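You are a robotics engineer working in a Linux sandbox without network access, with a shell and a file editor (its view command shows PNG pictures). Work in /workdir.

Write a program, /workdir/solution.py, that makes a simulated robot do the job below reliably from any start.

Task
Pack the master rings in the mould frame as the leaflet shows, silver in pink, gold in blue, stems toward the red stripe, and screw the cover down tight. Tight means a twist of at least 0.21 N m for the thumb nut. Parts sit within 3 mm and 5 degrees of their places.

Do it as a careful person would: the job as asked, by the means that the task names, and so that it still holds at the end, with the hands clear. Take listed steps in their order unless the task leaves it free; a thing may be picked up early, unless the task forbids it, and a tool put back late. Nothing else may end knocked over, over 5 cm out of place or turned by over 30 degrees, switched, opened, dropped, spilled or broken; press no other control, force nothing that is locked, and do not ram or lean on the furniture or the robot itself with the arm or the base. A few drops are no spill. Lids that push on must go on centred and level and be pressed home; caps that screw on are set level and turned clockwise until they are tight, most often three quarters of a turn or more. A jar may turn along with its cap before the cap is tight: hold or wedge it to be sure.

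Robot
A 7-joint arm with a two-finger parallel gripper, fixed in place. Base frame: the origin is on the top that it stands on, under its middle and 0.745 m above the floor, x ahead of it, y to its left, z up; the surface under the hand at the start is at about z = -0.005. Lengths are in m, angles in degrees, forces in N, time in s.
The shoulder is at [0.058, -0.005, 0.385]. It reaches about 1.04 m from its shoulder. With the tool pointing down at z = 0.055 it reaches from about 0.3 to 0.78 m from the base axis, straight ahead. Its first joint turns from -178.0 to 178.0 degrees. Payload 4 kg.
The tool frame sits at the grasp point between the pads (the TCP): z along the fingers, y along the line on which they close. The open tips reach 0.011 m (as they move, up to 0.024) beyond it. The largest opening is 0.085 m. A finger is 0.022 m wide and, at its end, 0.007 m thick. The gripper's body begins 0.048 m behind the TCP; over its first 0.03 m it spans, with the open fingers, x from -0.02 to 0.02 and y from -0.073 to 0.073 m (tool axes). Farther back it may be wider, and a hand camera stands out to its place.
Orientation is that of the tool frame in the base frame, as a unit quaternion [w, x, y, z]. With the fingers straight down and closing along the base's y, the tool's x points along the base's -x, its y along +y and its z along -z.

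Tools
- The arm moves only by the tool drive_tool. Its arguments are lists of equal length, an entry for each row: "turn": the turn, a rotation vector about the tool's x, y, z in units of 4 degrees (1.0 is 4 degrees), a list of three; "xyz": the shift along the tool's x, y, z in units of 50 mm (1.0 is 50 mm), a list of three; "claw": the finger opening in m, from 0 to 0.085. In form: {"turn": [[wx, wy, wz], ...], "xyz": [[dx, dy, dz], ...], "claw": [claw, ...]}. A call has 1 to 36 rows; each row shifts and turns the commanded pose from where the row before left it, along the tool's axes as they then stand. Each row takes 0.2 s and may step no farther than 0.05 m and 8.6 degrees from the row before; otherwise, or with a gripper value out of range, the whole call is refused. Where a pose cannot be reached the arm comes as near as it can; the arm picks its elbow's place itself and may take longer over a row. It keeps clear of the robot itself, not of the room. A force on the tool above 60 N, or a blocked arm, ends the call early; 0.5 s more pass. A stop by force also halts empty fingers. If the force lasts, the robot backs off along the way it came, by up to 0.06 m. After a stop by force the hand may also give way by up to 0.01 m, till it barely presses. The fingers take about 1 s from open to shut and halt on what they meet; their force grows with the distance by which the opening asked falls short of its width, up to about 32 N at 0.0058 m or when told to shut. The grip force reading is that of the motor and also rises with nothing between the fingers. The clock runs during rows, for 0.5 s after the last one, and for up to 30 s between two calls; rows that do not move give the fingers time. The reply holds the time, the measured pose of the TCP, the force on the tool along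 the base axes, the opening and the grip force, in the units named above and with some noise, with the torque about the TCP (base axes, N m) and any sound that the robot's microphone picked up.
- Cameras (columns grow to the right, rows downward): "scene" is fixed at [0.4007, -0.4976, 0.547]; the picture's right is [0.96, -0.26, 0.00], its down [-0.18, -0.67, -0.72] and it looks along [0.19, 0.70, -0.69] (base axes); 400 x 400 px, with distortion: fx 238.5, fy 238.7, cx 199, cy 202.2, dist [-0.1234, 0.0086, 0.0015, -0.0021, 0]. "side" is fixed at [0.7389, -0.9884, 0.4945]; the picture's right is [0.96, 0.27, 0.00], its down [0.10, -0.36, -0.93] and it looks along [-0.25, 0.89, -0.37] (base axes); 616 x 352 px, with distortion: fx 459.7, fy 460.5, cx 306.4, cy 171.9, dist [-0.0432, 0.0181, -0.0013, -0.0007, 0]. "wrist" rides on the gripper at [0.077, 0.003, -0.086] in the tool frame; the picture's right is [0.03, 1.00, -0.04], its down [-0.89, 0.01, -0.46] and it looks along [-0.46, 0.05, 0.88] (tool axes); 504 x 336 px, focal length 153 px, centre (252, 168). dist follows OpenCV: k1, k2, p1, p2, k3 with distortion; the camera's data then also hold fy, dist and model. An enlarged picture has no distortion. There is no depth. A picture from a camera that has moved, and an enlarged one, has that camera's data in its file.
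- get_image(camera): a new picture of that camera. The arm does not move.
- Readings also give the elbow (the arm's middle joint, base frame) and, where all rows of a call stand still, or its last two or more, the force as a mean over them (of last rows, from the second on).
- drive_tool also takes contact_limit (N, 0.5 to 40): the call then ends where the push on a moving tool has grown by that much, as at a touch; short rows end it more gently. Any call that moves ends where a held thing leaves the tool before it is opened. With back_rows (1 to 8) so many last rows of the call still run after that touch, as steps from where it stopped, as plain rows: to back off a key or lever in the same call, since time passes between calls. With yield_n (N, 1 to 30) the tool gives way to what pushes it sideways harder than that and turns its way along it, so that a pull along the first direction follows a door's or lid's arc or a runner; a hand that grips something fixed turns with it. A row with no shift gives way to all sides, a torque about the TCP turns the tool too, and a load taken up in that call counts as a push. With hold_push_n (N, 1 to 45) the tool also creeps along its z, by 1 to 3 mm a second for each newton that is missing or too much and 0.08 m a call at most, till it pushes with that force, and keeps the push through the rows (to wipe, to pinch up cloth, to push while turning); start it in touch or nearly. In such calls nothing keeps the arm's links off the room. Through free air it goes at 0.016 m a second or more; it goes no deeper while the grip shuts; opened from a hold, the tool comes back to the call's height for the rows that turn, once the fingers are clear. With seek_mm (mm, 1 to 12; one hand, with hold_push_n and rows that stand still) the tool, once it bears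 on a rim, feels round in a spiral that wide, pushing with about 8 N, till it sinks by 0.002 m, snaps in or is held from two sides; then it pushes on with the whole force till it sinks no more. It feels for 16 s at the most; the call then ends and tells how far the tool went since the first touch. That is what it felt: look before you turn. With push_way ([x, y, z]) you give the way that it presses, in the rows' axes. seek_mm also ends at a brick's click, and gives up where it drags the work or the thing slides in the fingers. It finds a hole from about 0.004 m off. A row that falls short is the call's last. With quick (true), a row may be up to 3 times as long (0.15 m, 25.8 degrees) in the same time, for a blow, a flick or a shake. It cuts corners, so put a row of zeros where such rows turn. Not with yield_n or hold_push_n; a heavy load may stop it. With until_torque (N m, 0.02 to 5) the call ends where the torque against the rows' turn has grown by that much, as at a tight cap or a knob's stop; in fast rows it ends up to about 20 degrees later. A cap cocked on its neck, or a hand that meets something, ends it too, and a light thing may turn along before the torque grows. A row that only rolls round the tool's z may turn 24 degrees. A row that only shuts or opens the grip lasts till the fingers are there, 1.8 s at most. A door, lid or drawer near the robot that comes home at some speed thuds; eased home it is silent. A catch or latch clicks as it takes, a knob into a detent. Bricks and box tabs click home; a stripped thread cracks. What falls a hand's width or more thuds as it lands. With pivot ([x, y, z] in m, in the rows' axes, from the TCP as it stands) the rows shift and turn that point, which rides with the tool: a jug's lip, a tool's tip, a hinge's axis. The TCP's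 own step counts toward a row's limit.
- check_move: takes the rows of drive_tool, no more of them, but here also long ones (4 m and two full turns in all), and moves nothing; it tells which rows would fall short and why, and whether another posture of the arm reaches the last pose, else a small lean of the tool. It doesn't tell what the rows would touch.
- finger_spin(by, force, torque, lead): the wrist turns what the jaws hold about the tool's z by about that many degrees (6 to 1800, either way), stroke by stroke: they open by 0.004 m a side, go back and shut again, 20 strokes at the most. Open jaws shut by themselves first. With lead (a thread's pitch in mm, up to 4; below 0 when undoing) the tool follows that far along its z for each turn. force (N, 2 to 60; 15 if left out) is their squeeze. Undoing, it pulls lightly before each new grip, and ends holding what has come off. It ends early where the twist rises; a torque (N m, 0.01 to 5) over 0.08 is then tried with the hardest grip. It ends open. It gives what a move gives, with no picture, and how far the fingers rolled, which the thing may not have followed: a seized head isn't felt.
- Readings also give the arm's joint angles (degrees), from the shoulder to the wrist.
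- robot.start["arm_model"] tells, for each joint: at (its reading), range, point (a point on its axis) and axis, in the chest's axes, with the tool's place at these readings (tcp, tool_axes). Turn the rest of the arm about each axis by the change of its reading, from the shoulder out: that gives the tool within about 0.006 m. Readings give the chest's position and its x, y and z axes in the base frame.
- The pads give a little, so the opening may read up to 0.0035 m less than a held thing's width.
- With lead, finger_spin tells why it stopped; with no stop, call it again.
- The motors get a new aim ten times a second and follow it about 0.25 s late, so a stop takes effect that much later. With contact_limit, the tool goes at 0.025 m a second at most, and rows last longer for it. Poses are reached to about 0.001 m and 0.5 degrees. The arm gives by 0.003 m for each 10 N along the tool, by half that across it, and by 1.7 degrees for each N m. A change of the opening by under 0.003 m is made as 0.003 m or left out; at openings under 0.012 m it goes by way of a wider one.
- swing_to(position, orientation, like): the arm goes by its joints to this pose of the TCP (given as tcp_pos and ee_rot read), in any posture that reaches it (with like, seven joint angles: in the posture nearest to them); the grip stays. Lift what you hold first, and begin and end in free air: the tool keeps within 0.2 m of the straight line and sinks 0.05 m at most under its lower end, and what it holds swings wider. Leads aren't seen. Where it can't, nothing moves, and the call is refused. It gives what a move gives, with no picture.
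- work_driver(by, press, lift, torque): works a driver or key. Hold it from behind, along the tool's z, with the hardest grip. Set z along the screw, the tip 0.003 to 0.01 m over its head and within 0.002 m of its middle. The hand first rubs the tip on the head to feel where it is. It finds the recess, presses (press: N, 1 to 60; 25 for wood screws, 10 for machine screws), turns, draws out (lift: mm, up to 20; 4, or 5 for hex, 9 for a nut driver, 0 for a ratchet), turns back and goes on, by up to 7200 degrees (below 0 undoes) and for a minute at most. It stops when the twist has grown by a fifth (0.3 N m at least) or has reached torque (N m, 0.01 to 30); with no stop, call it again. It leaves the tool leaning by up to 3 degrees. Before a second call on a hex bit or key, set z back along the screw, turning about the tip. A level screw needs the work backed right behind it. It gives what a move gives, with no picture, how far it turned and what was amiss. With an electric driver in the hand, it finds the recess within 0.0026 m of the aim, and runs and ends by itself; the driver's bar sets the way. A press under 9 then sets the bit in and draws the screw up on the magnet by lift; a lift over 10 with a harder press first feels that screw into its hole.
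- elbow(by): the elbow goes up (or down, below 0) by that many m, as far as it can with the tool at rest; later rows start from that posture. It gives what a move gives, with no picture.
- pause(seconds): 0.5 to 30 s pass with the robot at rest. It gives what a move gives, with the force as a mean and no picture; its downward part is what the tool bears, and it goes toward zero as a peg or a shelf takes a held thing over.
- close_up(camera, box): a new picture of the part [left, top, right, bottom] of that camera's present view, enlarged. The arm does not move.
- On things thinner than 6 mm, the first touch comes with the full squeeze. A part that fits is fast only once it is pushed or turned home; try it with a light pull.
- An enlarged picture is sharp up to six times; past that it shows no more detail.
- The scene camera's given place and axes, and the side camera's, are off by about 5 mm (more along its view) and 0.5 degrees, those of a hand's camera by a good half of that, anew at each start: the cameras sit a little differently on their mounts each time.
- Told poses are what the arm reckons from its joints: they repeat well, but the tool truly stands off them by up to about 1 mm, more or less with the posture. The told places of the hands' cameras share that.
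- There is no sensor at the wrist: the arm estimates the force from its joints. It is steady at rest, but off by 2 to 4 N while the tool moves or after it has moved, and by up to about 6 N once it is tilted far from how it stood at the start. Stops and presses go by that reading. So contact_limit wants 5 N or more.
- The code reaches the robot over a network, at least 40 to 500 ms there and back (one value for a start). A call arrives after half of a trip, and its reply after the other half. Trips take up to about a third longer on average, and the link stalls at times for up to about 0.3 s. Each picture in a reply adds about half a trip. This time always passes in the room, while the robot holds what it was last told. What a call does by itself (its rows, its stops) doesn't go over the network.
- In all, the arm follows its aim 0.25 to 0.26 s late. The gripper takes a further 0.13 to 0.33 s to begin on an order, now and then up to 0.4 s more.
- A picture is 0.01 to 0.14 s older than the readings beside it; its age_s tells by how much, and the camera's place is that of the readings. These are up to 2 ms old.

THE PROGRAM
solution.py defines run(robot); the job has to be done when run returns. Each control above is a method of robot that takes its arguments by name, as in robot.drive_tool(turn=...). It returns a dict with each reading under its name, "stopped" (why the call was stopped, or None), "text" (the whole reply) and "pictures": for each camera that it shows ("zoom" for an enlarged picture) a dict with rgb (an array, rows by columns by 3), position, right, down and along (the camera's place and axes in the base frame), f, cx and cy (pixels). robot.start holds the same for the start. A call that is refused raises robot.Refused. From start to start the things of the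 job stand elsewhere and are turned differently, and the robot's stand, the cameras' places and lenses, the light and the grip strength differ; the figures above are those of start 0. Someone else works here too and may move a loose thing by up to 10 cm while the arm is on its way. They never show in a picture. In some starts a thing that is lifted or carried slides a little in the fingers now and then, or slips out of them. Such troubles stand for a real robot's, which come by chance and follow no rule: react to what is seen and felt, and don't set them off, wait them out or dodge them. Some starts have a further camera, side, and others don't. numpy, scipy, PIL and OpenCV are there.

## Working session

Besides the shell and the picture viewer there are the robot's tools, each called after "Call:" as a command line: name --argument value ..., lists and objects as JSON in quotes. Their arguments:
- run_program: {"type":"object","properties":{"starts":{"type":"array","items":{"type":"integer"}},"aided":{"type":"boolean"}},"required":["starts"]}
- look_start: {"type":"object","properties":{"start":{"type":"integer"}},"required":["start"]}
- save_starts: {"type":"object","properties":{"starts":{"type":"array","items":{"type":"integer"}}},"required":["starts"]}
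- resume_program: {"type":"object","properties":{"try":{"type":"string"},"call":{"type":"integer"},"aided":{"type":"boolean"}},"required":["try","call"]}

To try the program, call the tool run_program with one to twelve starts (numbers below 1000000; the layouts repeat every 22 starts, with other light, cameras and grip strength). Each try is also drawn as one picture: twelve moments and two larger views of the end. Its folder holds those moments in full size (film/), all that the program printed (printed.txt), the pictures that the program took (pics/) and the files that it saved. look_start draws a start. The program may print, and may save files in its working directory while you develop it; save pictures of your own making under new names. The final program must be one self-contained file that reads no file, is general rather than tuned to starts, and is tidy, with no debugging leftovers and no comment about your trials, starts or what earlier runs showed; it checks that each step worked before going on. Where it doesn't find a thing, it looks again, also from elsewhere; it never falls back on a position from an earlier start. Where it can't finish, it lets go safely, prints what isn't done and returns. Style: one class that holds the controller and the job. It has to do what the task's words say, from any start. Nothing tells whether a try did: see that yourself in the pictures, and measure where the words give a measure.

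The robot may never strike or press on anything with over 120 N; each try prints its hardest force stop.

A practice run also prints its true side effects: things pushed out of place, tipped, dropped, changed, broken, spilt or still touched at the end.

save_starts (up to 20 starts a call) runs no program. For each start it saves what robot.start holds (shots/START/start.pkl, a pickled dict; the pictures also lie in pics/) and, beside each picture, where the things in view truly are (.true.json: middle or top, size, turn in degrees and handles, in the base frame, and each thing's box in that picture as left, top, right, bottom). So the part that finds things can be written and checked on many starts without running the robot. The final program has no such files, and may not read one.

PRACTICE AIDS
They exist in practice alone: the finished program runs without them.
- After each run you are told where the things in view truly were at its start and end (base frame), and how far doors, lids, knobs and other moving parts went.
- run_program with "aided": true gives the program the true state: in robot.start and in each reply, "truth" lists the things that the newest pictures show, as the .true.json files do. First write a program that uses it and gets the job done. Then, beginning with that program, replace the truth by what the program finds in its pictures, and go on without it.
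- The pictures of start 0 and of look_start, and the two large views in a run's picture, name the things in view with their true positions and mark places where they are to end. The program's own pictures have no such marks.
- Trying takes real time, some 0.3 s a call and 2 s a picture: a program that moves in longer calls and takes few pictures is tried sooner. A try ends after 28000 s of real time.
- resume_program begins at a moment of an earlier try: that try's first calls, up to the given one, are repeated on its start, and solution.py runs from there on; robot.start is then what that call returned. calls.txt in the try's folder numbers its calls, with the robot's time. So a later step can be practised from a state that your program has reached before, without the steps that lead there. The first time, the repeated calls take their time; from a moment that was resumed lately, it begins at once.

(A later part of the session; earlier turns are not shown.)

```bash
cd /workdir && cat src/30_motion.py src/40_paths.py src/50_survey.py
```

```text
    # -------------------------------------------------------------- motion

    def note(self, reply):
        """Takes in the readings of a reply, and returns why the call stopped, if it did."""
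        self.tool = self.shift(*reply["tcp_pos"])
        self.tool[:3, :3] = Rotation.from_quat(np.roll(reply["ee_rot"], -1)).as_matrix()
        self.joints = np.array(reply["joint angles"])
        self.gap = reply["finger_gap"]
        self.reply = reply
        return reply["stopped"]

    def chain(self, joints):
        """The tool's pose, and the joints' points and axes, at these joint angles."""
        pose, points, axes = np.eye(4), [], []
        for point, axis, angle in zip(self.arm.points, self.arm.axes, joints - self.arm.at):
            points.append(self.apply(pose, point))
            axes.append(pose[:3, :3] @ axis)
            hinge = self.turn(axis, angle)
            hinge[:3, 3] = point - hinge[:3, :3] @ point
            pose = pose @ hinge
        return pose @ self.arm.tool, np.array(points), np.array(axes)

    @staticmethod
    def wrist(tool):
        """The way from the shoulder to the wrist."""
        return tool[:3, 3] - WRIST * tool[:3, 2] - SHOULDER

    def posture(self, tool):
        """Joint angles that reach a pose with the elbow up, or None."""
        wrist = self.wrist(tool)
        span = np.linalg.norm(wrist)
        if not NEAREST < span < FARTHEST:
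            return None
        bend = np.arccos((span ** 2 - UPPER_ARM ** 2 - FOREARM ** 2) / (2 * UPPER_ARM * FOREARM))
        lean = np.arccos(wrist[2] / span) - np.arcsin(FOREARM * np.sin(bend) / span)
        heading, lean, bend = self.bearing(wrist), np.degrees(lean), np.degrees(bend)
        hand = self.turn(Y, -lean - bend) @ self.turn(Z, -heading) @ tool
        flex, side = np.degrees(np.arccos(np.clip(hand[2, 2], -1, 1))), self.bearing(hand[:, 2])
        if abs(side) > 90:
            flex, side = -flex, self.wrap(side + 180)
        side *= min(1, abs(flex) / 30) ** 2
        roll = self.bearing((-hand[0, 0] - hand[1, 1], hand[0, 1] - hand[1, 0]))
        joints = np.array([heading, lean, 0, bend, -side, flex, self.wrap(side - roll)])
        ease = np.array([1, 1, 0.4, 1, 1, 1, 1])
        for _ in range(25):
            pose, points, axes = self.chain(joints)
            error = np.r_[tool[:3, 3] - pose[:3, 3],
                          WRIST * cv2.Rodrigues(tool[:3, :3] @ pose[:3, :3].T)[0].ravel()]
            if np.linalg.norm(error) < 0.3 * MM:
                return joints
            slopes = np.hstack([np.cross(axes, pose[:3, 3] - points), WRIST * axes]).T * ease
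            step = ease * np.degrees(
                slopes.T @ np.linalg.solve(slopes @ slopes.T + 1e-5 * np.eye(6), error))
            joints = np.clip(joints + step / max(1, np.abs(step).max() / 20), *self.arm.limits)
        return None

    def blend(self, start, end, share):
        rotation = self.rotation_vector(self.inverse(start) @ end)
        return self.shift(*(end - start)[:3, 3] * share) @ start @ self.turn(rotation, share)

    def between(self, start, end, step=0.03, degrees=6.0):
        """The poses after start on the straight way to end."""
        distance, angle = self.difference(start, end)
        count = int(max(distance / step, angle / degrees)) + 1
        return [self.blend(start, end, (index + 1) / count) for index in range(count)]

    def follow(self, poses, **options):
        """Drives through the poses, a row each. Returns why it stopped early, if it did."""
        for first in range(0, len(poses), 36):
            batch = poses[first:first + 36]
            steps = [self.inverse(a) @ b for a, b in zip([self.tool] + batch, batch)]
            stopped = self.note(self.robot.drive_tool(
                turn=[(self.rotation_vector(step) / 4).tolist() for step in steps],
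                xyz=[(step[:3, 3] / 0.05).tolist() for step in steps],
                claw=[self.claw] * len(steps), **options))
            if stopped:
                return stopped
        return None

    def move(self, pose, step=0.03, **options):
        return self.follow(self.between(self.tool, pose, step), **options)

    def feel(self, pose, step=1.5 * MM, force=7):
        """Moves slowly, and tells whether something was touched on the way."""
        return bool(self.move(pose, step, contact_limit=force))

    def settle(self, pose, tolerance=0.2 * MM):
        """Reaches a pose exactly.

        The joints stick in small moves, so each correction repeats the same run-up.
        """
        tips, aim = self.shift(0, 0, self.tip(self.gap)), pose
        aside = self.shift(*self.turn(Z, self.bearing(self.wrist(pose)) + 45)[:3, 0] * 4 * MM)
        for attempt in range(10):
            over = self.above(aim, 5 * MM)
            detour = aside @ over @ self.turn(Z, 1.5)
            self.follow(self.between(self.tool, detour) + [detour, over, aim])
            miss = self.inverse(self.tool @ tips) @ pose @ tips
            error = max(np.linalg.norm(miss[:3, 3] * (1, 1, 0.4)),
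                        np.linalg.norm(self.rotation_vector(miss) * (0.3, 0.3, 1)) * MM)
            if error < tolerance * (1 + attempt / 10):
                return
            aim = self.blend(self.tool, pose, 0.6)

    def set_claw(self, opening):
        self.claw = float(np.clip(opening, 0, OPEN))
        self.follow([self.tool] * 2)

    def swing(self, joints):
        """Goes to a posture by the joints, in short stretches."""
        start = self.joints
        count = int(np.abs((joints - start) * (1, 1, 1, 1, 0.6, 1, 0.25)).max() / 40) + 1
        for via in np.linspace(start, joints, count + 1)[1:]:
            pose = self.chain(via)[0]
            orientation = np.roll(Rotation.from_matrix(pose[:3, :3]).as_quat(), 1)
            try:
                stopped = self.note(self.robot.swing_to(
                    position=pose[:3, 3].tolist(), orientation=orientation.tolist(),
                    like=via.tolist()))
            except self.robot.Refused:
                stopped = self.move(pose)
            if stopped:
                return stopped
        return self.rest()

    def rest(self):
        """Lets the arm come to a standstill."""
        return self.note(self.robot.pause(seconds=0.5))

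    # --------------------------------------------------------------- paths

    @staticmethod
    def cheapest(options, extra, limit=np.inf):
        """Of (cost, option) pairs, the option whose cost and extra cost add up to the least."""
        chosen = None
        for cost, option in sorted(options, key=lambda pair: pair[0]):
            if cost >= limit:
                break
            cost += extra(option)
            if cost < limit:
                limit, chosen = cost, option
        return chosen

    @staticmethod
    def shell(low, high, pitch):
        """Points all over the faces of a box."""
        ticks = [np.linspace(a, b, int(abs(b - a) / pitch) + 2) for a, b in zip(low, high)]
        points = np.stack(np.meshgrid(*ticks), axis=-1).reshape(-1, 3)
        return points[np.any((points == low) | (points == high), axis=1)]

    def skin(self, gap):
        """Points on the hand in the tool frame, and the margin that each needs."""
        key = round(gap, 3)
        if key not in self.skins:
            spans = self.hand_spans(key)
            ends = np.vstack([self.shell(*span, 6 * MM) for span in spans[:4]])
            body = np.vstack([self.shell(*span, 20 * MM) for span in spans[4:]])
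            self.skins[key] = np.vstack([ends, body]), np.repeat([0, 4 * MM], [len(ends), len(body)])
        return self.skins[key]

    def load(self):
        """Points on the held part in the tool frame."""
        boxes = self.boxes(self.held.kind, self.grip) if self.held else []
        return np.vstack([np.zeros((0, 3))] + [
            self.apply(self.inverse(inverse), self.shell(-half, half, 12 * MM))
            for inverse, half in boxes])

    def distances(self, points, boxes):
        """How far each point is from the table and from boxes, as far as that is little."""
        least = points[:, 2] - self.table
        for inverse, half in boxes:
            beyond = np.abs(self.apply(inverse, points)) - half
            least = np.minimum(least, np.maximum(np.maximum(*beyond.T[:2]), beyond[:, 2]))
        return least

    def room(self, points):
        """How far each point is from the tall things in the room."""
        return ndimage.map_coordinates(self.field, ((points - CORNER) / CELL - 0.5).T, order=1,
                                       mode="nearest")

    def risk(self, tool, gap, boxes, load=(), margin=3 * MM):
        """A cost for coming near things: 0 when well clear, and 10 at a touch."""
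        points, margins = self.skin(gap)
        points = self.apply(tool, np.vstack([points, *load]))
        near = (self.distances(points, boxes) - np.pad(margins, (0, len(points) - len(margins)))).min()
        far = self.room(points).min()
        return 10 * (np.clip(1 - near / margin, 0, 2) ** 2 + 2 * max(0, 1 - far / 0.05) ** 3)

    def strain(self, tool):
        """A cost for a posture near the arm's limits or near tall things."""
        joints = self.posture(tool)
        if joints is None:
            return np.inf
        span = np.linalg.norm(self.wrist(tool))
        forearm = np.linspace(*self.chain(joints)[1][[3, 5]], 12)
        return (max(0, span - 0.7, 0.28 - span) / 0.015 + max(0, abs(joints[6]) - 135) / 10
                + max(0, abs(joints[5]) - 100) / 5
                + 10 * max(0, 2 - self.room(forearm).min() / 0.05) ** 2)

    def way_up(self, pose, height, boxes, load):
        """Waypoints from a pose to where the hand and its load are this high over the table."""
        lowest = self.apply(pose, np.vstack([self.skin(self.gap)[0], load]))[:, 2].min()
        options = []
        for distance, heading in [(0, 0), *itertools.product((0.04, 0.08, 0.12), range(0, 360, 30))]:
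            aside = self.shift(*self.turn(Z, heading)[:3, 0] * distance) @ pose
            top = self.above(aside, max(0, self.table + height - lowest))
            wrist = self.wrist(top)
            reach = np.sqrt(max(0.09, (FARTHEST - 2 * MM) ** 2 - wrist[2] ** 2))
            top[:2, 3] -= wrist[:2] * max(0, 1 - reach / np.linalg.norm(wrist[:2]))
            options.append((100 * distance, (aside, top)))

        def danger(way):
            if any(self.posture(stop) is None for stop in way if not np.allclose(stop, pose)):
                return np.inf
            return sum(self.risk(tool, self.gap, boxes, [load], 8 * MM)
                       for tool in self.between(pose, way[0], 0.02) + self.between(*way, 0.02))

        return self.cheapest(options, danger)

    def travel(self, goal):
        """Goes to a pose in free air by the lowest way that is clear."""
        boxes, load = self.scenery(), self.load()

        def danger(tools):
            return max(self.risk(tool, self.gap, boxes, [load], 8 * MM) for tool in tools)

        allowed = danger([self.tool, goal]) + 0.2
        distance, angle = self.difference(self.tool, goal)
        straight = self.between(self.tool, goal, 0.015)
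        if (distance < 0.25 and angle < 12 and danger(straight) < allowed
                and all(np.isfinite(self.strain(tool)) for tool in straight)):
            return self.arrive(goal, self.move(goal))
        routes = []
        for height in np.arange(0.075, 0.45, 0.04):
            out, back = (self.way_up(pose, height, boxes, load) for pose in (self.tool, goal))
            if out is None or back is None:
                continue
            start, end = self.posture(out[1]), self.posture(back[1])
            if end is None:
                continue
            start = self.joints if start is None else start
            arms = [self.chain(joints) for joints in np.linspace(start, end, 50)]
            forearms = np.vstack([np.linspace(*points[[3, 5]], 12) for _, points, _ in arms])
            cost = danger([arm[0] for arm in arms]) + max(0, 0.1 - self.room(forearms).min()) * 100
            routes.append((cost, out, end, back))
            if cost < 0.05:
                break
        if not routes or min(route[0] for route in routes) > allowed + 2:
            raise self.Trouble("there is no clear way")
        _, out, end, back = min(routes, key=lambda route: route[0])
        return self.arrive(goal, self.follow(self.between(self.tool, out[0]) + self.between(*out))
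                           or self.swing(end)
                           or self.follow(self.between(self.tool, back[0]) + self.between(back[0], goal)))

    def arrive(self, goal, stopped):
        distance, angle = self.difference(self.tool, goal)
        if stopped or distance > 8 * MM or angle > 3:
            raise self.Trouble(f"the hand did not arrive ({stopped or 'it fell short'})")

    # -------------------------------------------------------------- survey

    def rise(self):
        """Takes the hand straight up and in, over whatever may stand on the table."""
        up = self.above(self.tool, max(0, 0.44 - self.tool[2, 3]))
        wrist = self.wrist(up) * (1, 1, 0)
        near = self.shift(*wrist * (0.37 / np.linalg.norm(wrist) - 1)) @ up
        self.follow(self.between(self.tool, up) + self.between(up, near))
        self.lookout(self.bearing(wrist), 0.42, 0.56, 0, 0)

    def lookout(self, heading, radius, height, tilt, roll):
        """Takes the camera to a point of an arc high above the table."""
        pose = (self.shift(*self.polar(heading, radius, height)) @ self.attitude(heading, tilt, roll)
                @ self.shift(*-self.mount[:3, 3]))
        self.arrive(pose, self.swing(self.posture(pose)))

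    def polar(self, heading, radius, height):
        return SHOULDER * (1, 1, 0) + self.apply(self.turn(Z, heading), (radius, 0, height))

    def sweep(self, headings, tilt, distance, roll=0):
        """Looks from the arc over a band of the table. Returns wide and enlarged views."""
        wide, close = [], []
        for index, heading in enumerate(headings):
            self.lookout(heading, *((0.48, 0.56), (0.45, 0.53))[index % 2], tilt, roll)
            wide.append(self.look())
            for toward in (heading, 1.45 * heading) if abs(heading) > 45 else (heading,):
                close.append(self.look(self.around(self.polar(toward, distance, 0), 0.22)))
        return wide, close

    def surface_points(self, views, tilt):
        """For each view, the points in space on which its neighbours agree."""
        lens, (width, height) = views[0], views[0].size
        pixels = np.dstack(np.meshgrid(np.arange(width), np.arange(height))).reshape(-1, 2)
        rays = np.column_stack([(pixels - lens.centre) / lens.f, np.ones(len(pixels))])
        free = self.visible(lens, self.apply(self.eye(lens), 0.2 * rays), self.blockers(lens))
        free = ndimage.binary_erosion(free.reshape(height, width), iterations=5)
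        matrix = np.array([[lens.f, 0, lens.centre[0]], [0, lens.f, lens.centre[1]], [0, 0, 1]])
        greys = [view.tone.mean(axis=2) for view in views]
        details = [(grey - cv2.GaussianBlur(grey, (0, 0), 3)) * free for grey in greys]
        nearness = np.arange(0.9, 4.5, 0.035)
        for index, (view, detail) in enumerate(zip(views, details)):
            eye = self.eye(view)
            normal = self.attitude(self.bearing(eye[:3, 3] - SHOULDER), tilt, 0)[:3, 2] @ eye[:3, :3]
            power = cv2.blur(detail ** 2, (7, 7)) + np.float32(0.6 * view.noise) ** 2
            scores = np.zeros((len(nearness), height, width), np.float32)
            for other in sorted(range(len(views)), key=lambda other: abs(other - index))[1:5]:
                step = self.inverse(self.eye(views[other])) @ eye
                for score, near in zip(scores, nearness):
                    mapping = step[:3, :3] + np.outer(step[:3, 3], normal) * near
                    seen = cv2.warpPerspective(
                        details[other], matrix @ mapping @ np.linalg.inv(matrix), (width, height),
                        flags=cv2.INTER_LINEAR | cv2.WARP_INVERSE_MAP)
                    score += np.maximum(0, 2 * cv2.blur(seen * detail, (7, 7))
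                                        / (power + cv2.blur(seen ** 2, (7, 7)))) ** 2
            best, top = scores.argmax(axis=0), scores.max(axis=0)
            for level, score in enumerate(scores):
                score[np.abs(best - level) < 7] = 0
            slope = np.hypot(*np.gradient(greys[index]))
            sure = ((top > 1.4) & (scores.max(axis=0) < 0.7 * top)
                    & (slope > 0.6 * ndimage.maximum_filter(slope, 11))
                    & (slope > view.noise)).ravel()
            depths = 1 / (nearness[best.ravel()[sure]] * (rays[sure] @ normal))
            yield self.apply(eye, rays[sure] * depths[:, None])

    def relief(self, sweeps):
        """The height of what the sweeps show over each cell of the grid, or -1 for nothing."""
        votes, hit = np.zeros(CELLS, int), np.zeros(CELLS, bool)
        bounds = np.column_stack([CORNER, CORNER + CELL * np.array(CELLS)])
        for points in itertools.chain(*(self.surface_points(*sweep) for sweep in sweeps)):
            counts = np.histogramdd(points, CELLS, bounds)[0]
            hit |= counts > 0
            votes += ndimage.uniform_filter(counts, 3) * 27 > 2.5
        levels = CORNER[2] + CELL * (np.arange(CELLS[2]) + 0.5)
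        return np.where(hit & (votes > 1), levels, -1.0).max(axis=2)

    @staticmethod
    def grid():
        """The middles of the cells of the room's plan."""
        return CORNER[:2] + CELL * (np.moveaxis(np.indices(CELLS[:2]), 0, -1) + 0.5)

    def footprint(self, boxes):
        """How far each cell of the room's plan lies outside the boxes, seen from above."""
        least = np.full(CELLS[:2], np.inf)
        for inverse, half in boxes:
            level = np.full(CELLS[:2], self.inverse(inverse)[2, 3])
            beyond = np.abs(self.apply(inverse, np.dstack([self.grid(), level]))) - half
            least = np.minimum(least, np.linalg.norm(np.maximum(beyond, 0), axis=2))
        return least

    def map_room(self, height):
        """Works out the distance to all that is over this high and is not the job's own."""
        stand, *_ = boxes = self.scenery()
        own = (self.footprint(boxes) < 0.025) & (self.heights < self.table + 0.075)
        self.heights[own | (self.footprint([stand]) < 0.05)] = -1
        seen = self.heights > -1
        outline = cv2.convexHull(np.argwhere(seen.T).astype(np.int32))
        inside = ndimage.maximum_filter(cv2.fillConvexPoly(seen.astype(np.uint8), outline, 1), 3)
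        nearest = tuple(ndimage.distance_transform_edt(~seen, return_indices=True)[1])
        # A bare wall shows no depth: expect one behind the outermost raised things.
        wall = ((inside == 0) & (ndimage.maximum_filter(self.heights, 7)[nearest] > 0.03)
                & (np.linalg.norm(self.grid() - SHOULDER[:2], axis=2) > 0.57))
        tall = np.where(self.heights > self.table + height, self.heights, -1)
        tall = np.where(wall, 1.0, ndimage.grey_closing(tall, 3))
        levels = CORNER[2] + CELL * np.arange(CELLS[2])
        self.field = ndimage.distance_transform_edt(tall[..., None] < levels, CELL)

    def survey(self, roll):
        """Looks over the whole table. Returns the wide views by sweeps, and enlarged views."""
        self.rise()
        near, near_close = self.sweep(np.linspace(68, -65, 10), 0, 0.33, roll)
        far, far_close = self.sweep(np.linspace(-65, 68, 14), 36, 0.73, roll)
        return [(near, 0), (far, 36)], near_close + far_close

    def level(self, kind):
        """The height at which the top of a waiting part is expected."""
        return self.table + RAISED.get(kind, SIZE[kind][2]) * self.unit

    def candidates(self, kind, views, height):
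        """The poses at which views seem to show a kind of part, the likeliest first."""
        hits = []
        for view in views:
            middle = np.linalg.solve(self.homography(view, (0, 0), height, 1), [*view.size / 2, 1])
            hits += self.detect(view, kind, np.r_[middle[:2] / middle[2], height], 0.3, most=4)
        groups = []
        for score, pose in sorted(hits, key=lambda hit: -hit[0]):
            if score < 0.5 or self.room(pose[None, :3, 3])[0] < 0.008:
                continue
            for scores, first in groups:
                if self.difference(first, pose)[0] < 0.015 + 0.2 * self.extent(kind):
                    scores.append(score)
                    break
            else:
                groups.append(([score], pose))
        groups.sort(key=lambda group: -np.dot((group[0] + [0.4, 0.4])[:3], (2, 1, 1)))
        return [pose for _, pose in groups if np.linalg.norm(pose[:2, 3] - SHOULDER[:2]) < 1.0]
```

```bash
cd /workdir && cat src/70_handling.py src/80_job.py src/99_run.py dev/dbg.py dev/t_full.py tools/off.py tools/sh.py build.sh
```

```text
    # ------------------------------------------------------------ handling

    def hold(self, kind, yaw, tilt, skew, depth):
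        """A way to hold a part: the tool's pose on it, and the width between the fingers."""
        width = self.unit * {"frame": 2 * WINDOW_X - WINDOW[0],
                             "cover": KNOB}.get(kind, SIZE[kind][yaw % 180 == 0])
        pose, tip = self.attitude(yaw, tilt, 0), self.tip(width)
        face = self.apply(pose, self.shell((-0.011, 0, tip - 0.038), (0.011, 0, tip), MM))
        top = face[:, 2].min() + depth * MM
        pose[:3, 3] = *-face[face[:, 2] < top, :2].mean(axis=0), -top
        spare = (8 if kind == "ring" else 12) * MM + 0.03 * np.sin(np.radians(abs(skew)))
        return SimpleNamespace(pose=self.turn(Z, skew) @ pose, grip=self.inverse(pose), width=width,
                               opening=min(OPEN, width + spare), depth=depth * MM)

    def turns(self, kind, pose):
        """The poses in which a part looks the same."""
        step = 15 if kind in ROUND else 360 if kind in KEYED else 180
        return [pose @ self.turn(Z, yaw) for yaw in range(0, 360, step)]

    def effort(self, tool, gap, boxes, rise):
        """A cost for working at a pose and coming down to it from a height."""
        cost = self.strain(tool)
        if np.isfinite(cost):
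            cost = max(cost, self.strain(self.above(tool, rise))) + self.risk(tool, gap, boxes)
        return cost

    def best_turn(self, kind, goal, grip, width, boxes):
        """Of the poses that a part may take at its goal, the easiest and its cost."""
        def effort(pose):
            tool = pose @ self.inverse(grip)
            outward = self.wrist(tool) @ tool[:3, 0] / np.linalg.norm(self.wrist(tool))
            return (1 - outward) / 2, lambda: self.effort(tool, width + 6 * MM, boxes, 0.06)

        poses = self.turns(kind, goal)
        pose = self.cheapest([(effort(pose)[0], pose) for pose in poses],
                             lambda pose: effort(pose)[1]())
        return (None, np.inf) if pose is None else (pose, effort(pose)[1]())

    def choose_hold(self, part, goal=None):
        """The best hold for taking a part and putting it at a goal, or else anywhere."""
        kind, handling, options = part.kind, HANDLING[part.kind], []
        flat = kind in ("bed", "pad")
        skews = (0, 8, -8, 15, -15) if flat and goal is None else (0,)
        for yaw, tilt, skew in itertools.product(handling.yaws, range(-40, 66, 5), skews):
            if goal is None or abs(tilt) <= handling.tilt:
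                depth = handling.depth + min(abs(tilt) / 8, 3) + (flat and goal is None)
                cost = max(tilt / 10, -tilt / 6) + abs(skew) / 4
                if kind == "cover":
                    cost += 2 * abs(np.cos(np.radians(yaw)))
                options.append((cost, self.hold(kind, yaw, tilt, skew, depth)))
        here, there = self.scenery(), self.scenery([part])

        def effort(hold):
            cost = self.effort(part.pose @ hold.pose, hold.opening, here, 0.04)
            if goal is not None and cost < 20:
                cost += self.best_turn(kind, goal, hold.grip, hold.width, there)[1]
            return cost

        return self.cheapest(options, effort, 12 if flat and goal is not None else 25)

    def close_in(self, part, hover):
        """Comes to a tool pose given in a part's frame, measuring the part on the way.

        Tells whether the part was where it was expected.
        """
        sightings, expected = [], part.pose
        for far in (True, False):
            tool = part.pose @ hover
            if far:
                tool = self.vantage(part, [tool], [tool], 0.13 + self.extent(part.kind))
            self.travel(tool)
            sighting = self.sight(part, 0.015)
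            if sighting is None:
                return False
            sightings.append(sighting)
            self.relocate(part, sighting[1])
        likeness = self.measure(part, sightings)
        distance, angle = self.difference(expected, part.pose)
        return likeness > 0.55 and distance < 8 * MM and angle < 6

    def find_again(self, part):
        """Looks for a part that is not where it was, first nearby and then everywhere."""
        known = part.pose
        for radius in (0.02, 0.13):
            if self.inspect(part, radius):
                return
            self.relocate(part, known)
        for roll in (0, 25):
            _, views = self.survey(roll)
            for pose in self.candidates(part.kind, views, known[2, 3])[:5]:
                self.relocate(part, pose)
                if self.inspect(part, 0.03):
                    return
            self.relocate(part, known)
        raise self.Lost(f"the {part.kind} cannot be found")

    def pick(self, part, hold):
        """Takes a part and lifts it clear. Tells whether it is in the hand."""
        self.set_claw(hold.opening)
        if not self.close_in(part, self.above(hold.pose, hold.depth + 0.022)):
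            return False
        tool = part.pose @ hold.pose
        self.settle(self.above(tool, hold.depth + 2 * MM), 0.35 * MM)
        self.feel(tool, 3 * MM)
        if self.difference(self.tool, tool)[0] < 1.5 * MM:
            self.grip = hold.grip.copy()
            self.set_claw(0)
            self.grip[::2, 3] = (self.inverse(self.tool) @ part.pose)[::2, 3]
            if -4 * MM < self.gap - hold.width < 4 * MM:
                self.held = part
                self.move(self.above(tool, 0.035), 8 * MM)
                return True
            self.set_claw(hold.opening)
        self.move(self.above(tool, 0.04), 10 * MM)
        return False

    def check_grip(self):
        """Measures how the held part sits in the fingers."""
        part, kind = self.held, self.held.kind
        points = self.apply(self.tool, self.load())
        view = self.look(np.vstack([points + 8 * MM, points - 8 * MM]))
        tool = self.tool_in(view)
        pinch = tool @ self.shift(0, 0, self.tip(self.gap) - HANDLING[kind].depth * MM / 2)
        freedom = (1, 0.5, 0.5, 0.3, 1, 0 if kind in ROUND else 1)
        pose = self.fit([(view, tool @ self.grip)], kind, freedom, part, (6, 4, 3, 2), pivot=pinch)
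        likeness = self.likeness(view, kind, pose, part)
        self.debug("grip", kind, self.inverse(tool) @ pose @ self.inverse(self.grip), self.grip[:3, 3], self.support(view, kind, pose, part))
        if likeness > 0.6:
            self.grip = self.inverse(tool) @ pose

    def release(self):
        """Lets the held part go where it is, and lifts the fingers clear."""
        part, self.held = self.held, None
        part.pose = self.tool @ self.grip
        self.set_claw(self.gap + 4.5 * MM)
        self.move(self.above(self.tool, 0.035), 8 * MM)

    def place(self, host, seat):
        """Puts the held part into its seat, which is given in the base's frame."""
        part, kind, handling = self.held, self.held.kind, HANDLING[self.held.kind]
        entry, release = handling.entry * self.unit, handling.release * self.unit
        for _ in range(5):
            goal = self.above(host.pose @ self.inverse(host.seat) @ seat, release)
            goal, _ = self.best_turn(kind, goal, self.grip, self.gap, self.scenery())
            local = self.inverse(host.pose) @ self.above(goal, -release)
            self.check_grip()
            if not self.close_in(host, self.above(local, entry + 0.015) @ self.inverse(self.grip)):
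                self.find_again(self.base)
                continue
            self.check_grip()
            for nudge in NUDGES:
                tool = host.pose @ local @ self.shift(*nudge) @ self.inverse(self.grip)
                self.settle(self.above(tool, entry + 1.5 * MM))
                self.feel(self.above(tool, -2 * MM), 2 * MM)
                self.debug("lowered", kind, self.inverse(tool) @ self.tool, None, nudge)
                if self.tool[2, 3] - tool[2, 3] < release:
                    self.release()
                    part.pose, part.seat = host.pose @ local, host.seat @ local
                    return
                self.move(self.above(tool, entry + 6 * MM), 5 * MM)
        raise self.Trouble(f"the {kind} does not go in")

    def set_aside(self):
        """Puts the held part on a free spot of the table where it is easy to take."""
        kind, grid = self.held.kind, self.grid()
        boxes = self.scenery()
        space = np.minimum(self.footprint(boxes), ndimage.distance_transform_edt(self.heights <= -1, CELL) + 0.02)
        space -= self.extent(kind)
        spread = np.linalg.norm(grid - SHOULDER[:2], axis=2)
        costs = 200 * np.maximum(0, 0.035 - space) + 5 * np.abs(spread - 0.55) + 100 * self.outskirts
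        options = []
        for cell in np.argwhere((costs == ndimage.minimum_filter(costs, 5)) & (space > 0.008) & (self.outskirts < 0.04)):
            for yaw in range(0, 360, 30):
                pose = self.shift(*grid[tuple(cell)], self.table + SIZE[kind][2] * self.unit) @ self.turn(Z, yaw)
                options.append((costs[tuple(cell)] + self.difference(self.tool @ self.grip, pose)[1] / 90, pose))

        def effort(pose):
            upright = pose @ self.hold(kind, 0, 0, 0, 3).pose
            return (self.effort(self.above(pose, 3 * MM) @ self.inverse(self.grip), self.gap + 6 * MM, boxes, 0.05)
                    + min(self.effort(upright @ self.turn(Z, yaw), OPEN, boxes, 0.05) for yaw in (0, 180)))

        pose = self.cheapest(options, effort, 30)
        if pose is None:
            raise self.Trouble("there is no free spot on the table")
        tool = pose @ self.inverse(self.grip)
        self.travel(self.above(tool, 0.04))
        self.feel(self.above(tool, 8 * MM), 5 * MM) or self.feel(self.above(tool, -6 * MM), 1 * MM, 6)
        part = self.held
        self.release()
        part.pose = pose

    def stroke_plan(self, nut):
        """The tool poses of the longest clear stroke on a nut, in the nut's frame."""
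        boxes, best = self.scenery([nut]), []
        heading = self.bearing(nut.pose[:3, 3] - SHOULDER) - self.bearing(nut.pose[:3, 0])
        for tilt in (0, -8, 8, -15, 15):
            run = []
            for yaw in range(130, -131, -10):
                hold = self.hold("nut", heading + yaw, tilt, 0, HANDLING["nut"].depth)
                tool = nut.pose @ hold.pose
                clear = self.effort(tool, hold.opening, boxes, 0.04) < 2.5
                run = run + [hold] if clear else []
                best = max(best, run, key=len)
            if len(best) > 6:
                break
        if len(best) < 4:
            raise self.Trouble("there is no room to turn the nut")
        return best

    def tighten(self, nut):
        holds = self.stroke_plan(nut)
        first = holds[0]
        self.set_claw(first.opening)
        while not self.close_in(nut, self.above(first.pose, 0.03)):
            self.find_again(self.base)
        self.settle(self.above(nut.pose @ first.pose, first.depth + 2 * MM))
        self.feel(nut.pose @ first.pose, 3 * MM)
        for _ in range(14):
            centre = self.tool @ self.inverse(first.pose)
            poses = [self.above(centre @ hold.pose, -index * PITCH * self.unit / 36)
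                     for index, hold in enumerate(holds)]
            self.set_claw(0)
            rows = [pose for pair in zip(poses, poses[1:]) for pose in self.between(*pair)]
            stopped = self.follow(rows, until_torque=0.3)
            self.debug("stroke", self.reply["text"] if stopped else "", None, None, None)
            if stopped:
                self.rest()
            self.set_claw(first.width + 8 * MM)
            if stopped:
                break
            nut.pose = self.above(nut.pose, poses[-1][2, 3] - poses[0][2, 3])
            poses = [self.tool] + [nut.pose @ hold.pose for hold in holds[-2::-1]]
            self.follow([pose for pair in zip(poses, poses[1:]) for pose in self.between(*pair)])
        self.move(self.above(self.tool, 0.035), 8 * MM)

    # ------------------------------------------------------------- the job

    def fetch(self, part, goal):
        """Gets a part into the hand in a way that suits its goal."""
        for _ in range(6):
            for other in self.every("nut"):
                if (other.seat is None and self.lies_on(other, part, 8 * MM)
                        and other.pose[2, 3] > part.pose[2, 3] + 8 * MM):
                    self.fetch(other, None)
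                    self.set_aside()
            hold = self.choose_hold(part, goal)
            direct = hold is not None
            hold = hold or self.choose_hold(part)
            if hold is None:
                raise self.Trouble(f"the {part.kind} cannot be reached")
            if not self.pick(part, hold):
                self.find_again(part)
            elif direct:
                return
            else:
                self.set_aside()
        raise self.Trouble(f"the {part.kind} cannot be taken")

    def install(self, kind, colour, host, seat):
        part = next(part for part in self.every(kind) if part.seat is None and part.colour == colour)
        seat = self.shift(*np.multiply(seat, self.unit))
        self.fetch(part, self.above(self.base.pose @ seat, HANDLING[kind].release * self.unit))
        self.place(host, seat)
        goal = part.pose
        if kind in ("bed", "pad"):
            self.debug("probe", kind, None, None, self.probe(part.pose @ self.shift(0, -4 * MM, 0), 12 * MM))
        ok = self.inspect(part, 0.01)
        self.debug("seated", kind, self.inverse(goal) @ part.pose, None, ok)
        if not ok:
            part.pose = goal
        return part

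    def assemble(self):
        self.take_stock()
        base = self.base
        for y in (PIN_Y, -PIN_Y):
            self.install("pin", None, base, (0, y, SIZE["pin"][2] - HOLE_DEPTH))
        frame = self.install("frame", None, base, (0, 0, 18.4))
        sides = (("pink", "silver", -WINDOW_X), ("blue", "gold", WINDOW_X))
        beds = [self.install("bed", rubber, frame, (x, 0, 11.5)) for rubber, _, x in sides]
        for bed, (_, metal, x) in zip(beds, sides):
            self.install("ring", metal, bed, (x, RECESS_Y, 11.5))
        for rubber, _, x in sides:
            self.install("pad", rubber, frame, (x, 0, 18.1))
        self.install("cover", None, base, (0, 0, 23.0))
        for x in (STUD_X, -STUD_X):
            self.tighten(self.install("nut", None, base, (x, 0, STUD_HEIGHT + 5.5)))


def run(robot):
    Job(robot).run()

import pickle, time, traceback
np.set_printoptions(suppress=True, precision=2, linewidth=200)
LOG = open('log.txt', 'w')
def log(*a):
    print(*a, file=LOG, flush=True)
class Spy:
    def __init__(s, robot):
        s.r = robot; s.start = robot.start; s.Refused = robot.Refused; s.shots = []; s.n = 0; s.job = None; s.truth = robot.start.get('truth')
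    def __getattr__(s, name):
        def call(**kw):
            s.n += 1
            who = '/'.join(f.name for f in traceback.extract_stack()[:-1] if f.name in vars(Job) and f.name not in ('run', 'follow', 'move'))
            try: r = getattr(s.r, name)(**kw)
            except s.Refused as e:
                log(f'#{s.n} {name} REFUSED {who}', e); raise
            if r.get('truth'): s.truth = r['truth']
            if 'tcp_pos' in r:
                opts = {k: v for k, v in kw.items() if k not in ('turn', 'xyz', 'claw', 'position', 'orientation', 'like')}
                log(f"#{s.n} t{r['time']} {who}", len(kw.get('xyz', ())), opts or '', np.array(r['tcp_pos']) * 1e3, 'q', np.round(r['joint angles']).astype(int), 'F', r['ft_force'], 'M', r['moment'], 'gap', round(r['finger_gap'] * 1e3, 1), r['finger_force'], (r['stopped'] or '')[:70], *[l for l in r['text'].splitlines() if 'sound' in l or 'heard' in l])
            elif r.get('pictures'):
                pic = next(iter(r['pictures'].values()))
                log(f'#{s.n} shot {len(s.shots)} {who}')
                j = s.job
                s.shots.append(dict(tag='wide' if name == 'get_image' else 'zoom', who=who, T=j.tool.copy(), q=j.joints, gap=j.gap, pic=pic, truth=r.get('truth') or [],
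                    state=pickle.dumps({k: getattr(j, k, None) for k in ('unit', 'table', 'correction', 'mount', 'parts', 'rests', 'held', 'grip', 'base', 'claw')})))
            return r
        return call
    def dump(s):
        if s.shots:
            s.shots[0]['start'] = s.start; s.shots[0]['heights'] = s.job.heights
            pickle.dump(s.shots, open('shots.pkl', 'wb'))
def debug(self, what, kind, T, at, extra):
    d = '' if T is None else f"{(T[:3,3] if at is None else self.apply(T, at) - at) * 1e3} {self.rotation_vector(T)}"
    log('DBG', what, kind, d, extra)
Job.debug = debug
def fmt(j, p): return f"{p[:3,3]*1e3} {j.bearing(p[:3,0]):.1f}"
def wrapper(name, after):
    f = getattr(Job, name)
    def g(self, *a, **k):
        t = time.process_time(); r = f(self, *a, **k); log('DBG', name, after(self, r, *a, **k), f'cpu {time.process_time() - t:.1f}'); return r
    setattr(Job, name, g)
wrapper('sight', lambda j, r, part, radius: f"{part.kind} {part.colour} r{radius} " + (f"{fmt(j, r[1])} {j.support(r[0], part.kind, r[1], part)}" if r else 'NONE'))
wrapper('measure', lambda j, r, part, s, tilt=0: f"{part.kind} {fmt(j, part.pose)} like {r:.2f}")
wrapper('calibrate', lambda j, r, b, s: f"{r} unit {j.unit*1e3:.4f} table {j.table*1e3:.2f} corr {j.correction[:3,3]*1e3} {j.rotation_vector(j.correction)} {fmt(j, b.pose)}")
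wrapper('probe', lambda j, r, *a, **k: f"{r*1e3:.2f}")
wrapper('choose_hold', lambda j, r, part, goal=None: f"{part.kind} " + (f"yaw {j.bearing(r.pose[:3,0]):.0f} tilt {np.degrees(np.arcsin(r.pose[2,0])):.0f}" if r else 'NONE'))
def run(robot):
    spy = Spy(robot); j = spy.job = Job(spy); t0 = time.time()
    try:
        j.assemble()
    except Exception as e:
        log(traceback.format_exc()); print('FAILED', repr(e))
    finally:
        spy.dump(); print('real', round(time.time() - t0), 'cpu', round(time.process_time()))
import sys,glob,pickle,time; sys.path.insert(0,'/workdir/tools')
import numpy as np, cv2
from sh import grid
np.set_printoptions(suppress=True,precision=3,linewidth=180)
ns={}; exec(compile(''.join(open(f).read() for f in sorted(glob.glob('/workdir/src/[0-8]*.py'))),'sol','exec'),ns); globals().update({k:v for k,v in ns.items() if not k.startswith('__')})
def blank(S):
    return Job(SimpleNamespace(start=S[0]['start']))
def restore(S,k):
    j=blank(S); vars(j).update(pickle.loads(S[k]['state'])); j.tool=S[k]['T']; j.joints=S[k]['q']; return j,dev(j,S[k])
def mapim(H,T,sc=2):
    im=cv2.applyColorMap(((H+.04)*700).clip(0,255).astype(np.uint8),cv2.COLORMAP_JET)[...,::-1].copy(); im[H<-.5]=255
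    im=cv2.resize(im[::-1,::-1],None,fx=sc,fy=sc,interpolation=cv2.INTER_NEAREST)
    Q=lambda x,y:(int((1.2-y)*100*sc*16),int((1.3-x)*100*sc*16))
    for t in T:
        a=np.radians(t['yaw']); R=np.array([[np.cos(a),-np.sin(a)],[np.sin(a),np.cos(a)]])
        cv2.polylines(im,[np.array([Q(*(np.array(t['centre'][:2])+R@(np.array(t['size'][:2])/2*s))) for s in ((1,1),(1,-1),(-1,-1),(-1,1))])],True,(0,0,0),1,cv2.LINE_AA,4)
    return im
def dev(j,s):
    j.gap=s['gap']; return j.develop(s['pic'])
def overlay(j,v,kind,pose,im=None,part=None,sc=1):
    if im is None: im=cv2.resize(v.rgb.astype(np.uint8),None,fx=sc,fy=sc,interpolation=cv2.INTER_CUBIC)
    m=j.match_edges(v,kind,pose,j.blockers(v,part),3)
    for u,s,d in zip(j.project(v,j.apply(pose,m.model*j.unit)),m.seen,m.miss):
        if abs(u).max()<2000: cv2.circle(im,tuple((((u+.5)*sc-.5)*16).astype(int)),9,((0,255,0) if d<1.3 else (255,0,0)) if s else (0,0,255),-1,cv2.LINE_AA,4)
    return im
NAME={'base':'mould clamp base','frame':'double mould frame','cover':'cover plate','bed':'rubber bed','pad':'rubber pad','ring':'master ring','pin':'guide pin','nut':'thumb nut','block':'pin block'}
def truths(S):
    out=[]
    for t in S[0]['start']['truth']+[t for s in S for t in s['truth']]:
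        if not any(o['name']==t['name'] and np.allclose(o['centre'],t['centre'],atol=.004) for o in out): out.append(t)
    return out
def txy(t):
    c=np.array(t['centre'][:2])
    if t['name']=='master ring': a=np.radians(t['yaw']); c=c+np.array([-np.sin(a),np.cos(a)])*t['size'][1]*.279
    return c
import pickle,sys,numpy as np,cv2
def grid(ims,cols,out,scale=1,labels=None):
    ims=[cv2.resize(np.ascontiguousarray(i),None,fx=scale,fy=scale,interpolation=cv2.INTER_AREA if scale<1 else cv2.INTER_CUBIC) for i in ims]
    h=max(i.shape[0] for i in ims); w=max(i.shape[1] for i in ims); rows=-(-len(ims)//cols)
    M=np.zeros((rows*h,cols*w,3),np.uint8)
    for k,i in enumerate(ims):
        y,x=k//cols*h,k%cols*w; M[y:y+i.shape[0],x:x+i.shape[1]]=i if i.ndim==3 else i[...,None]
        cv2.putText(M,str(labels[k] if labels else k),(x+3,y+14),0,0.45,(0,255,255),1,cv2.LINE_AA)
    cv2.imwrite(out,M[...,::-1])
if __name__=='__main__':
    S=pickle.load(open(sys.argv[1],'rb')); idx=[int(a) for a in sys.argv[4:]]
    if not idx: print([(i,s['tag']) for i,s in enumerate(S)])
    else: grid([S[i]['pic']['rgb'] for i in idx],int(sys.argv[2]),'/workdir/tmp/a.png',float(sys.argv[3]),[f"{i} {S[i]['tag']}" for i in idx])
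#!/bin/bash
# usage: build.sh [dev tail]
cd /workdir
cat src/[0-8]*.py > solution.py
if [ -n "$1" ]; then cat dev/dbg.py "$1" >> solution.py; else cat src/99_run.py >> solution.py; fi
python3 -m py_compile solution.py
```

```bash
cd /workdir && ls runs/014_start23 && grep DBG runs/014_start23/log.txt | cut -c1-200 | head -90
```

```text
calls.txt
film
film.png
log.txt
pics
printed.txt
shots.pkl
solution.py
DBG probe -0.95 cpu 0.1
DBG calibrate True unit 1.0188 table -7.24 corr [1.66 3.65 3.98] [ 0.19 -0.26  0.12] [ 338.73 -100.61    6.  ] -139.8 cpu 0.2
DBG sight frame None r0.03 [ 372.11 -375.14   11.59] 63.1 [1. 1. 1. 1.] cpu 0.0
DBG sight frame None r0.02 [ 372.98 -375.82   11.3 ] 63.2 [1. 1. 1. 1.] cpu 0.0
DBG measure frame [ 372.33 -375.38   10.52] 63.1 like 1.00 cpu 0.0
DBG sight cover None r0.03 [227.03  70.75  -2.16] 134.8 [1.   0.98] cpu 0.0
DBG sight cover None r0.02 [226.38  71.62  -2.93] 134.7 [1. 1.] cpu 0.0
DBG measure cover [226.52  71.1   -3.44] 134.8 like 0.82 cpu 0.0
DBG sight nut None r0.03 [587.39 -31.88  10.31] 0.0 [0.92 1.  ] cpu 0.0
DBG sight nut None r0.02 [588.48 -30.31   8.69] 0.0 [0.98 1.  ] cpu 0.0
DBG measure nut [587.75 -31.18   6.17] 0.0 like 0.62 cpu 0.0
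DBG sight nut None r0.03 [ 667.5  -114.87    9.72] 0.0 [1. 1.] cpu 0.0
DBG sight nut None r0.02 [ 668.59 -113.42    8.92] 0.0 [1. 1.] cpu 0.0
DBG measure nut [ 667.73 -114.2     6.28] 0.0 like 0.67 cpu 0.0
DBG sight bed pink r0.03 [280.33 301.24   5.1 ] 47.6 [1. 1. 1.] cpu 0.0
DBG sight bed pink r0.02 [280.54 302.49   4.43] 47.6 [1. 1. 1.] cpu 0.0
DBG measure bed [280.31 301.77   2.97] 47.6 like 0.87 cpu 0.0
DBG sight bed blue r0.03 [423.22 123.02   5.33] 141.1 [1. 1. 1.] cpu 0.0
DBG sight bed blue r0.02 [423.29 124.21   4.58] 141.1 [1. 1. 1.] cpu 0.0
DBG measure bed [423.15 123.61   3.46] 141.0 like 0.63 cpu 0.0
DBG sight pad pink r0.03 [333.74 226.63  10.58] 106.2 [0.97] cpu 0.0
DBG sight pad pink r0.02 [333.57 227.46   9.68] 106.2 [1.] cpu 0.0
DBG measure pad [333.63 227.07   8.88] 106.2 like 0.73 cpu 0.0
DBG sight pad blue r0.03 [ 694.04 -317.86   11.22] 104.2 [1.] cpu 0.0
DBG sight pad blue r0.02 [ 692.66 -316.56   10.31] 104.2 [0.99] cpu 0.0
DBG measure pad [ 693.29 -317.15    8.44] 104.3 like 0.55 cpu 0.0
DBG sight ring None r0.03 [475.82 -18.37  17.5 ] -73.1 [1.   0.96 0.  ] cpu 0.0
DBG sight ring None r0.02 [476.7  -17.23  17.12] -71.1 [1.   0.89 0.33] cpu 0.0
DBG measure ring [475.94 -18.01  14.36] -70.7 like 0.87 cpu 0.0
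DBG sight ring None r0.03 NONE cpu 0.1
DBG sight ring None r0.03 [458.33  40.12  19.24] -71.2 [0.94 1.   0.33] cpu 0.1
DBG sight ring None r0.02 [455.79  38.84  19.24] -71.5 [0.94 0.71 0.33] cpu 0.1
DBG measure ring [457.12  38.32  14.99] -70.6 like 0.45 cpu 0.0
DBG sight ring None r0.03 NONE cpu 0.1
DBG sight ring None r0.03 NONE cpu 0.1
DBG sight block None r0.03 NONE cpu 0.0
DBG sight block None r0.03 [376.68 631.04   1.03] 130.5 [0.66] cpu 0.0
DBG sight block None r0.02 NONE cpu 0.0
DBG sight block None r0.03 NONE cpu 0.0
DBG sight block None r0.03 NONE cpu 0.0
DBG sight ring None r0.03 NONE cpu 0.1
DBG sight ring None r0.03 [457.39  40.34  19.24] -70.9 [0.93 0.86 0.67] cpu 0.1
DBG sight ring None r0.02 [456.59  37.6   19.24] -71.9 [0.8  0.71 0.67] cpu 0.1
DBG measure ring [457.71  38.13  14.36] -71.4 like 0.78 cpu 0.0
DBG sight block None r0.03 [ 502.15 -220.95    7.11] 126.3 [1.] cpu 0.0
DBG sight block None r0.02 [ 501.83 -220.64    6.63] 126.4 [1.] cpu 0.0
DBG measure block [ 502.04 -220.77    6.81] 126.3 like 1.00 cpu 0.0
DBG sight pin None r0.08735142013951125 [ 463.84 -169.53   35.55] 0.0 [1.   0.85] cpu 0.1
DBG sight pin None r0.02 [ 463.22 -168.78   35.6 ] 0.0 [1.   0.92] cpu 0.0
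DBG measure pin [ 463.3  -168.98   34.26] 0.0 like 0.72 cpu 0.0
DBG sight pin None r0.08735142013951125 [ 487.47 -201.25   35.55] 0.0 [1.   0.85] cpu 0.1
DBG sight pin None r0.02 [ 486.39 -201.09   35.53] 0.0 [1.   0.88] cpu 0.0
DBG measure pin [ 486.56 -201.51   33.64] 0.0 like 0.34 cpu 0.0
DBG sight pin None r0.08735142013951125 [ 487.54 -201.26   35.55] 0.0 [1.   0.69] cpu 0.1
DBG sight pin None r0.02 [ 486.3  -201.2    35.55] 0.0 [1.   0.92] cpu 0.0
DBG measure pin [ 486.47 -201.52   34.01] 0.0 like 0.39 cpu 0.0
DBG sight pin None r0.08735142013951125 [ 487.42 -201.23   35.55] 0.0 [1.   0.77] cpu 0.1
DBG sight pin None r0.02 [ 486.34 -201.22   35.51] 0.0 [1.   0.92] cpu 0.0
DBG measure pin [ 486.42 -201.57   33.9 ] 0.0 like 0.36 cpu 0.0
DBG sight pin None r0.08735142013951125 [ 487.35 -201.46   35.55] 0.0 [1.   0.65] cpu 0.1
DBG sight pin None r0.02 [ 486.31 -200.88   35.54] 0.0 [1.   0.92] cpu 0.0
DBG measure pin [ 486.51 -201.17   34.11] 0.0 like 0.37 cpu 0.0
DBG sight pin None r0.08735142013951125 [ 487.34 -201.18   35.55] 0.0 [1.   0.77] cpu 0.1
DBG sight pin None r0.02 [ 486.43 -201.16   35.61] 0.0 [1.   0.92] cpu 0.0
DBG measure pin [ 486.56 -201.26   35.07] 0.0 like 0.34 cpu 0.0
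```

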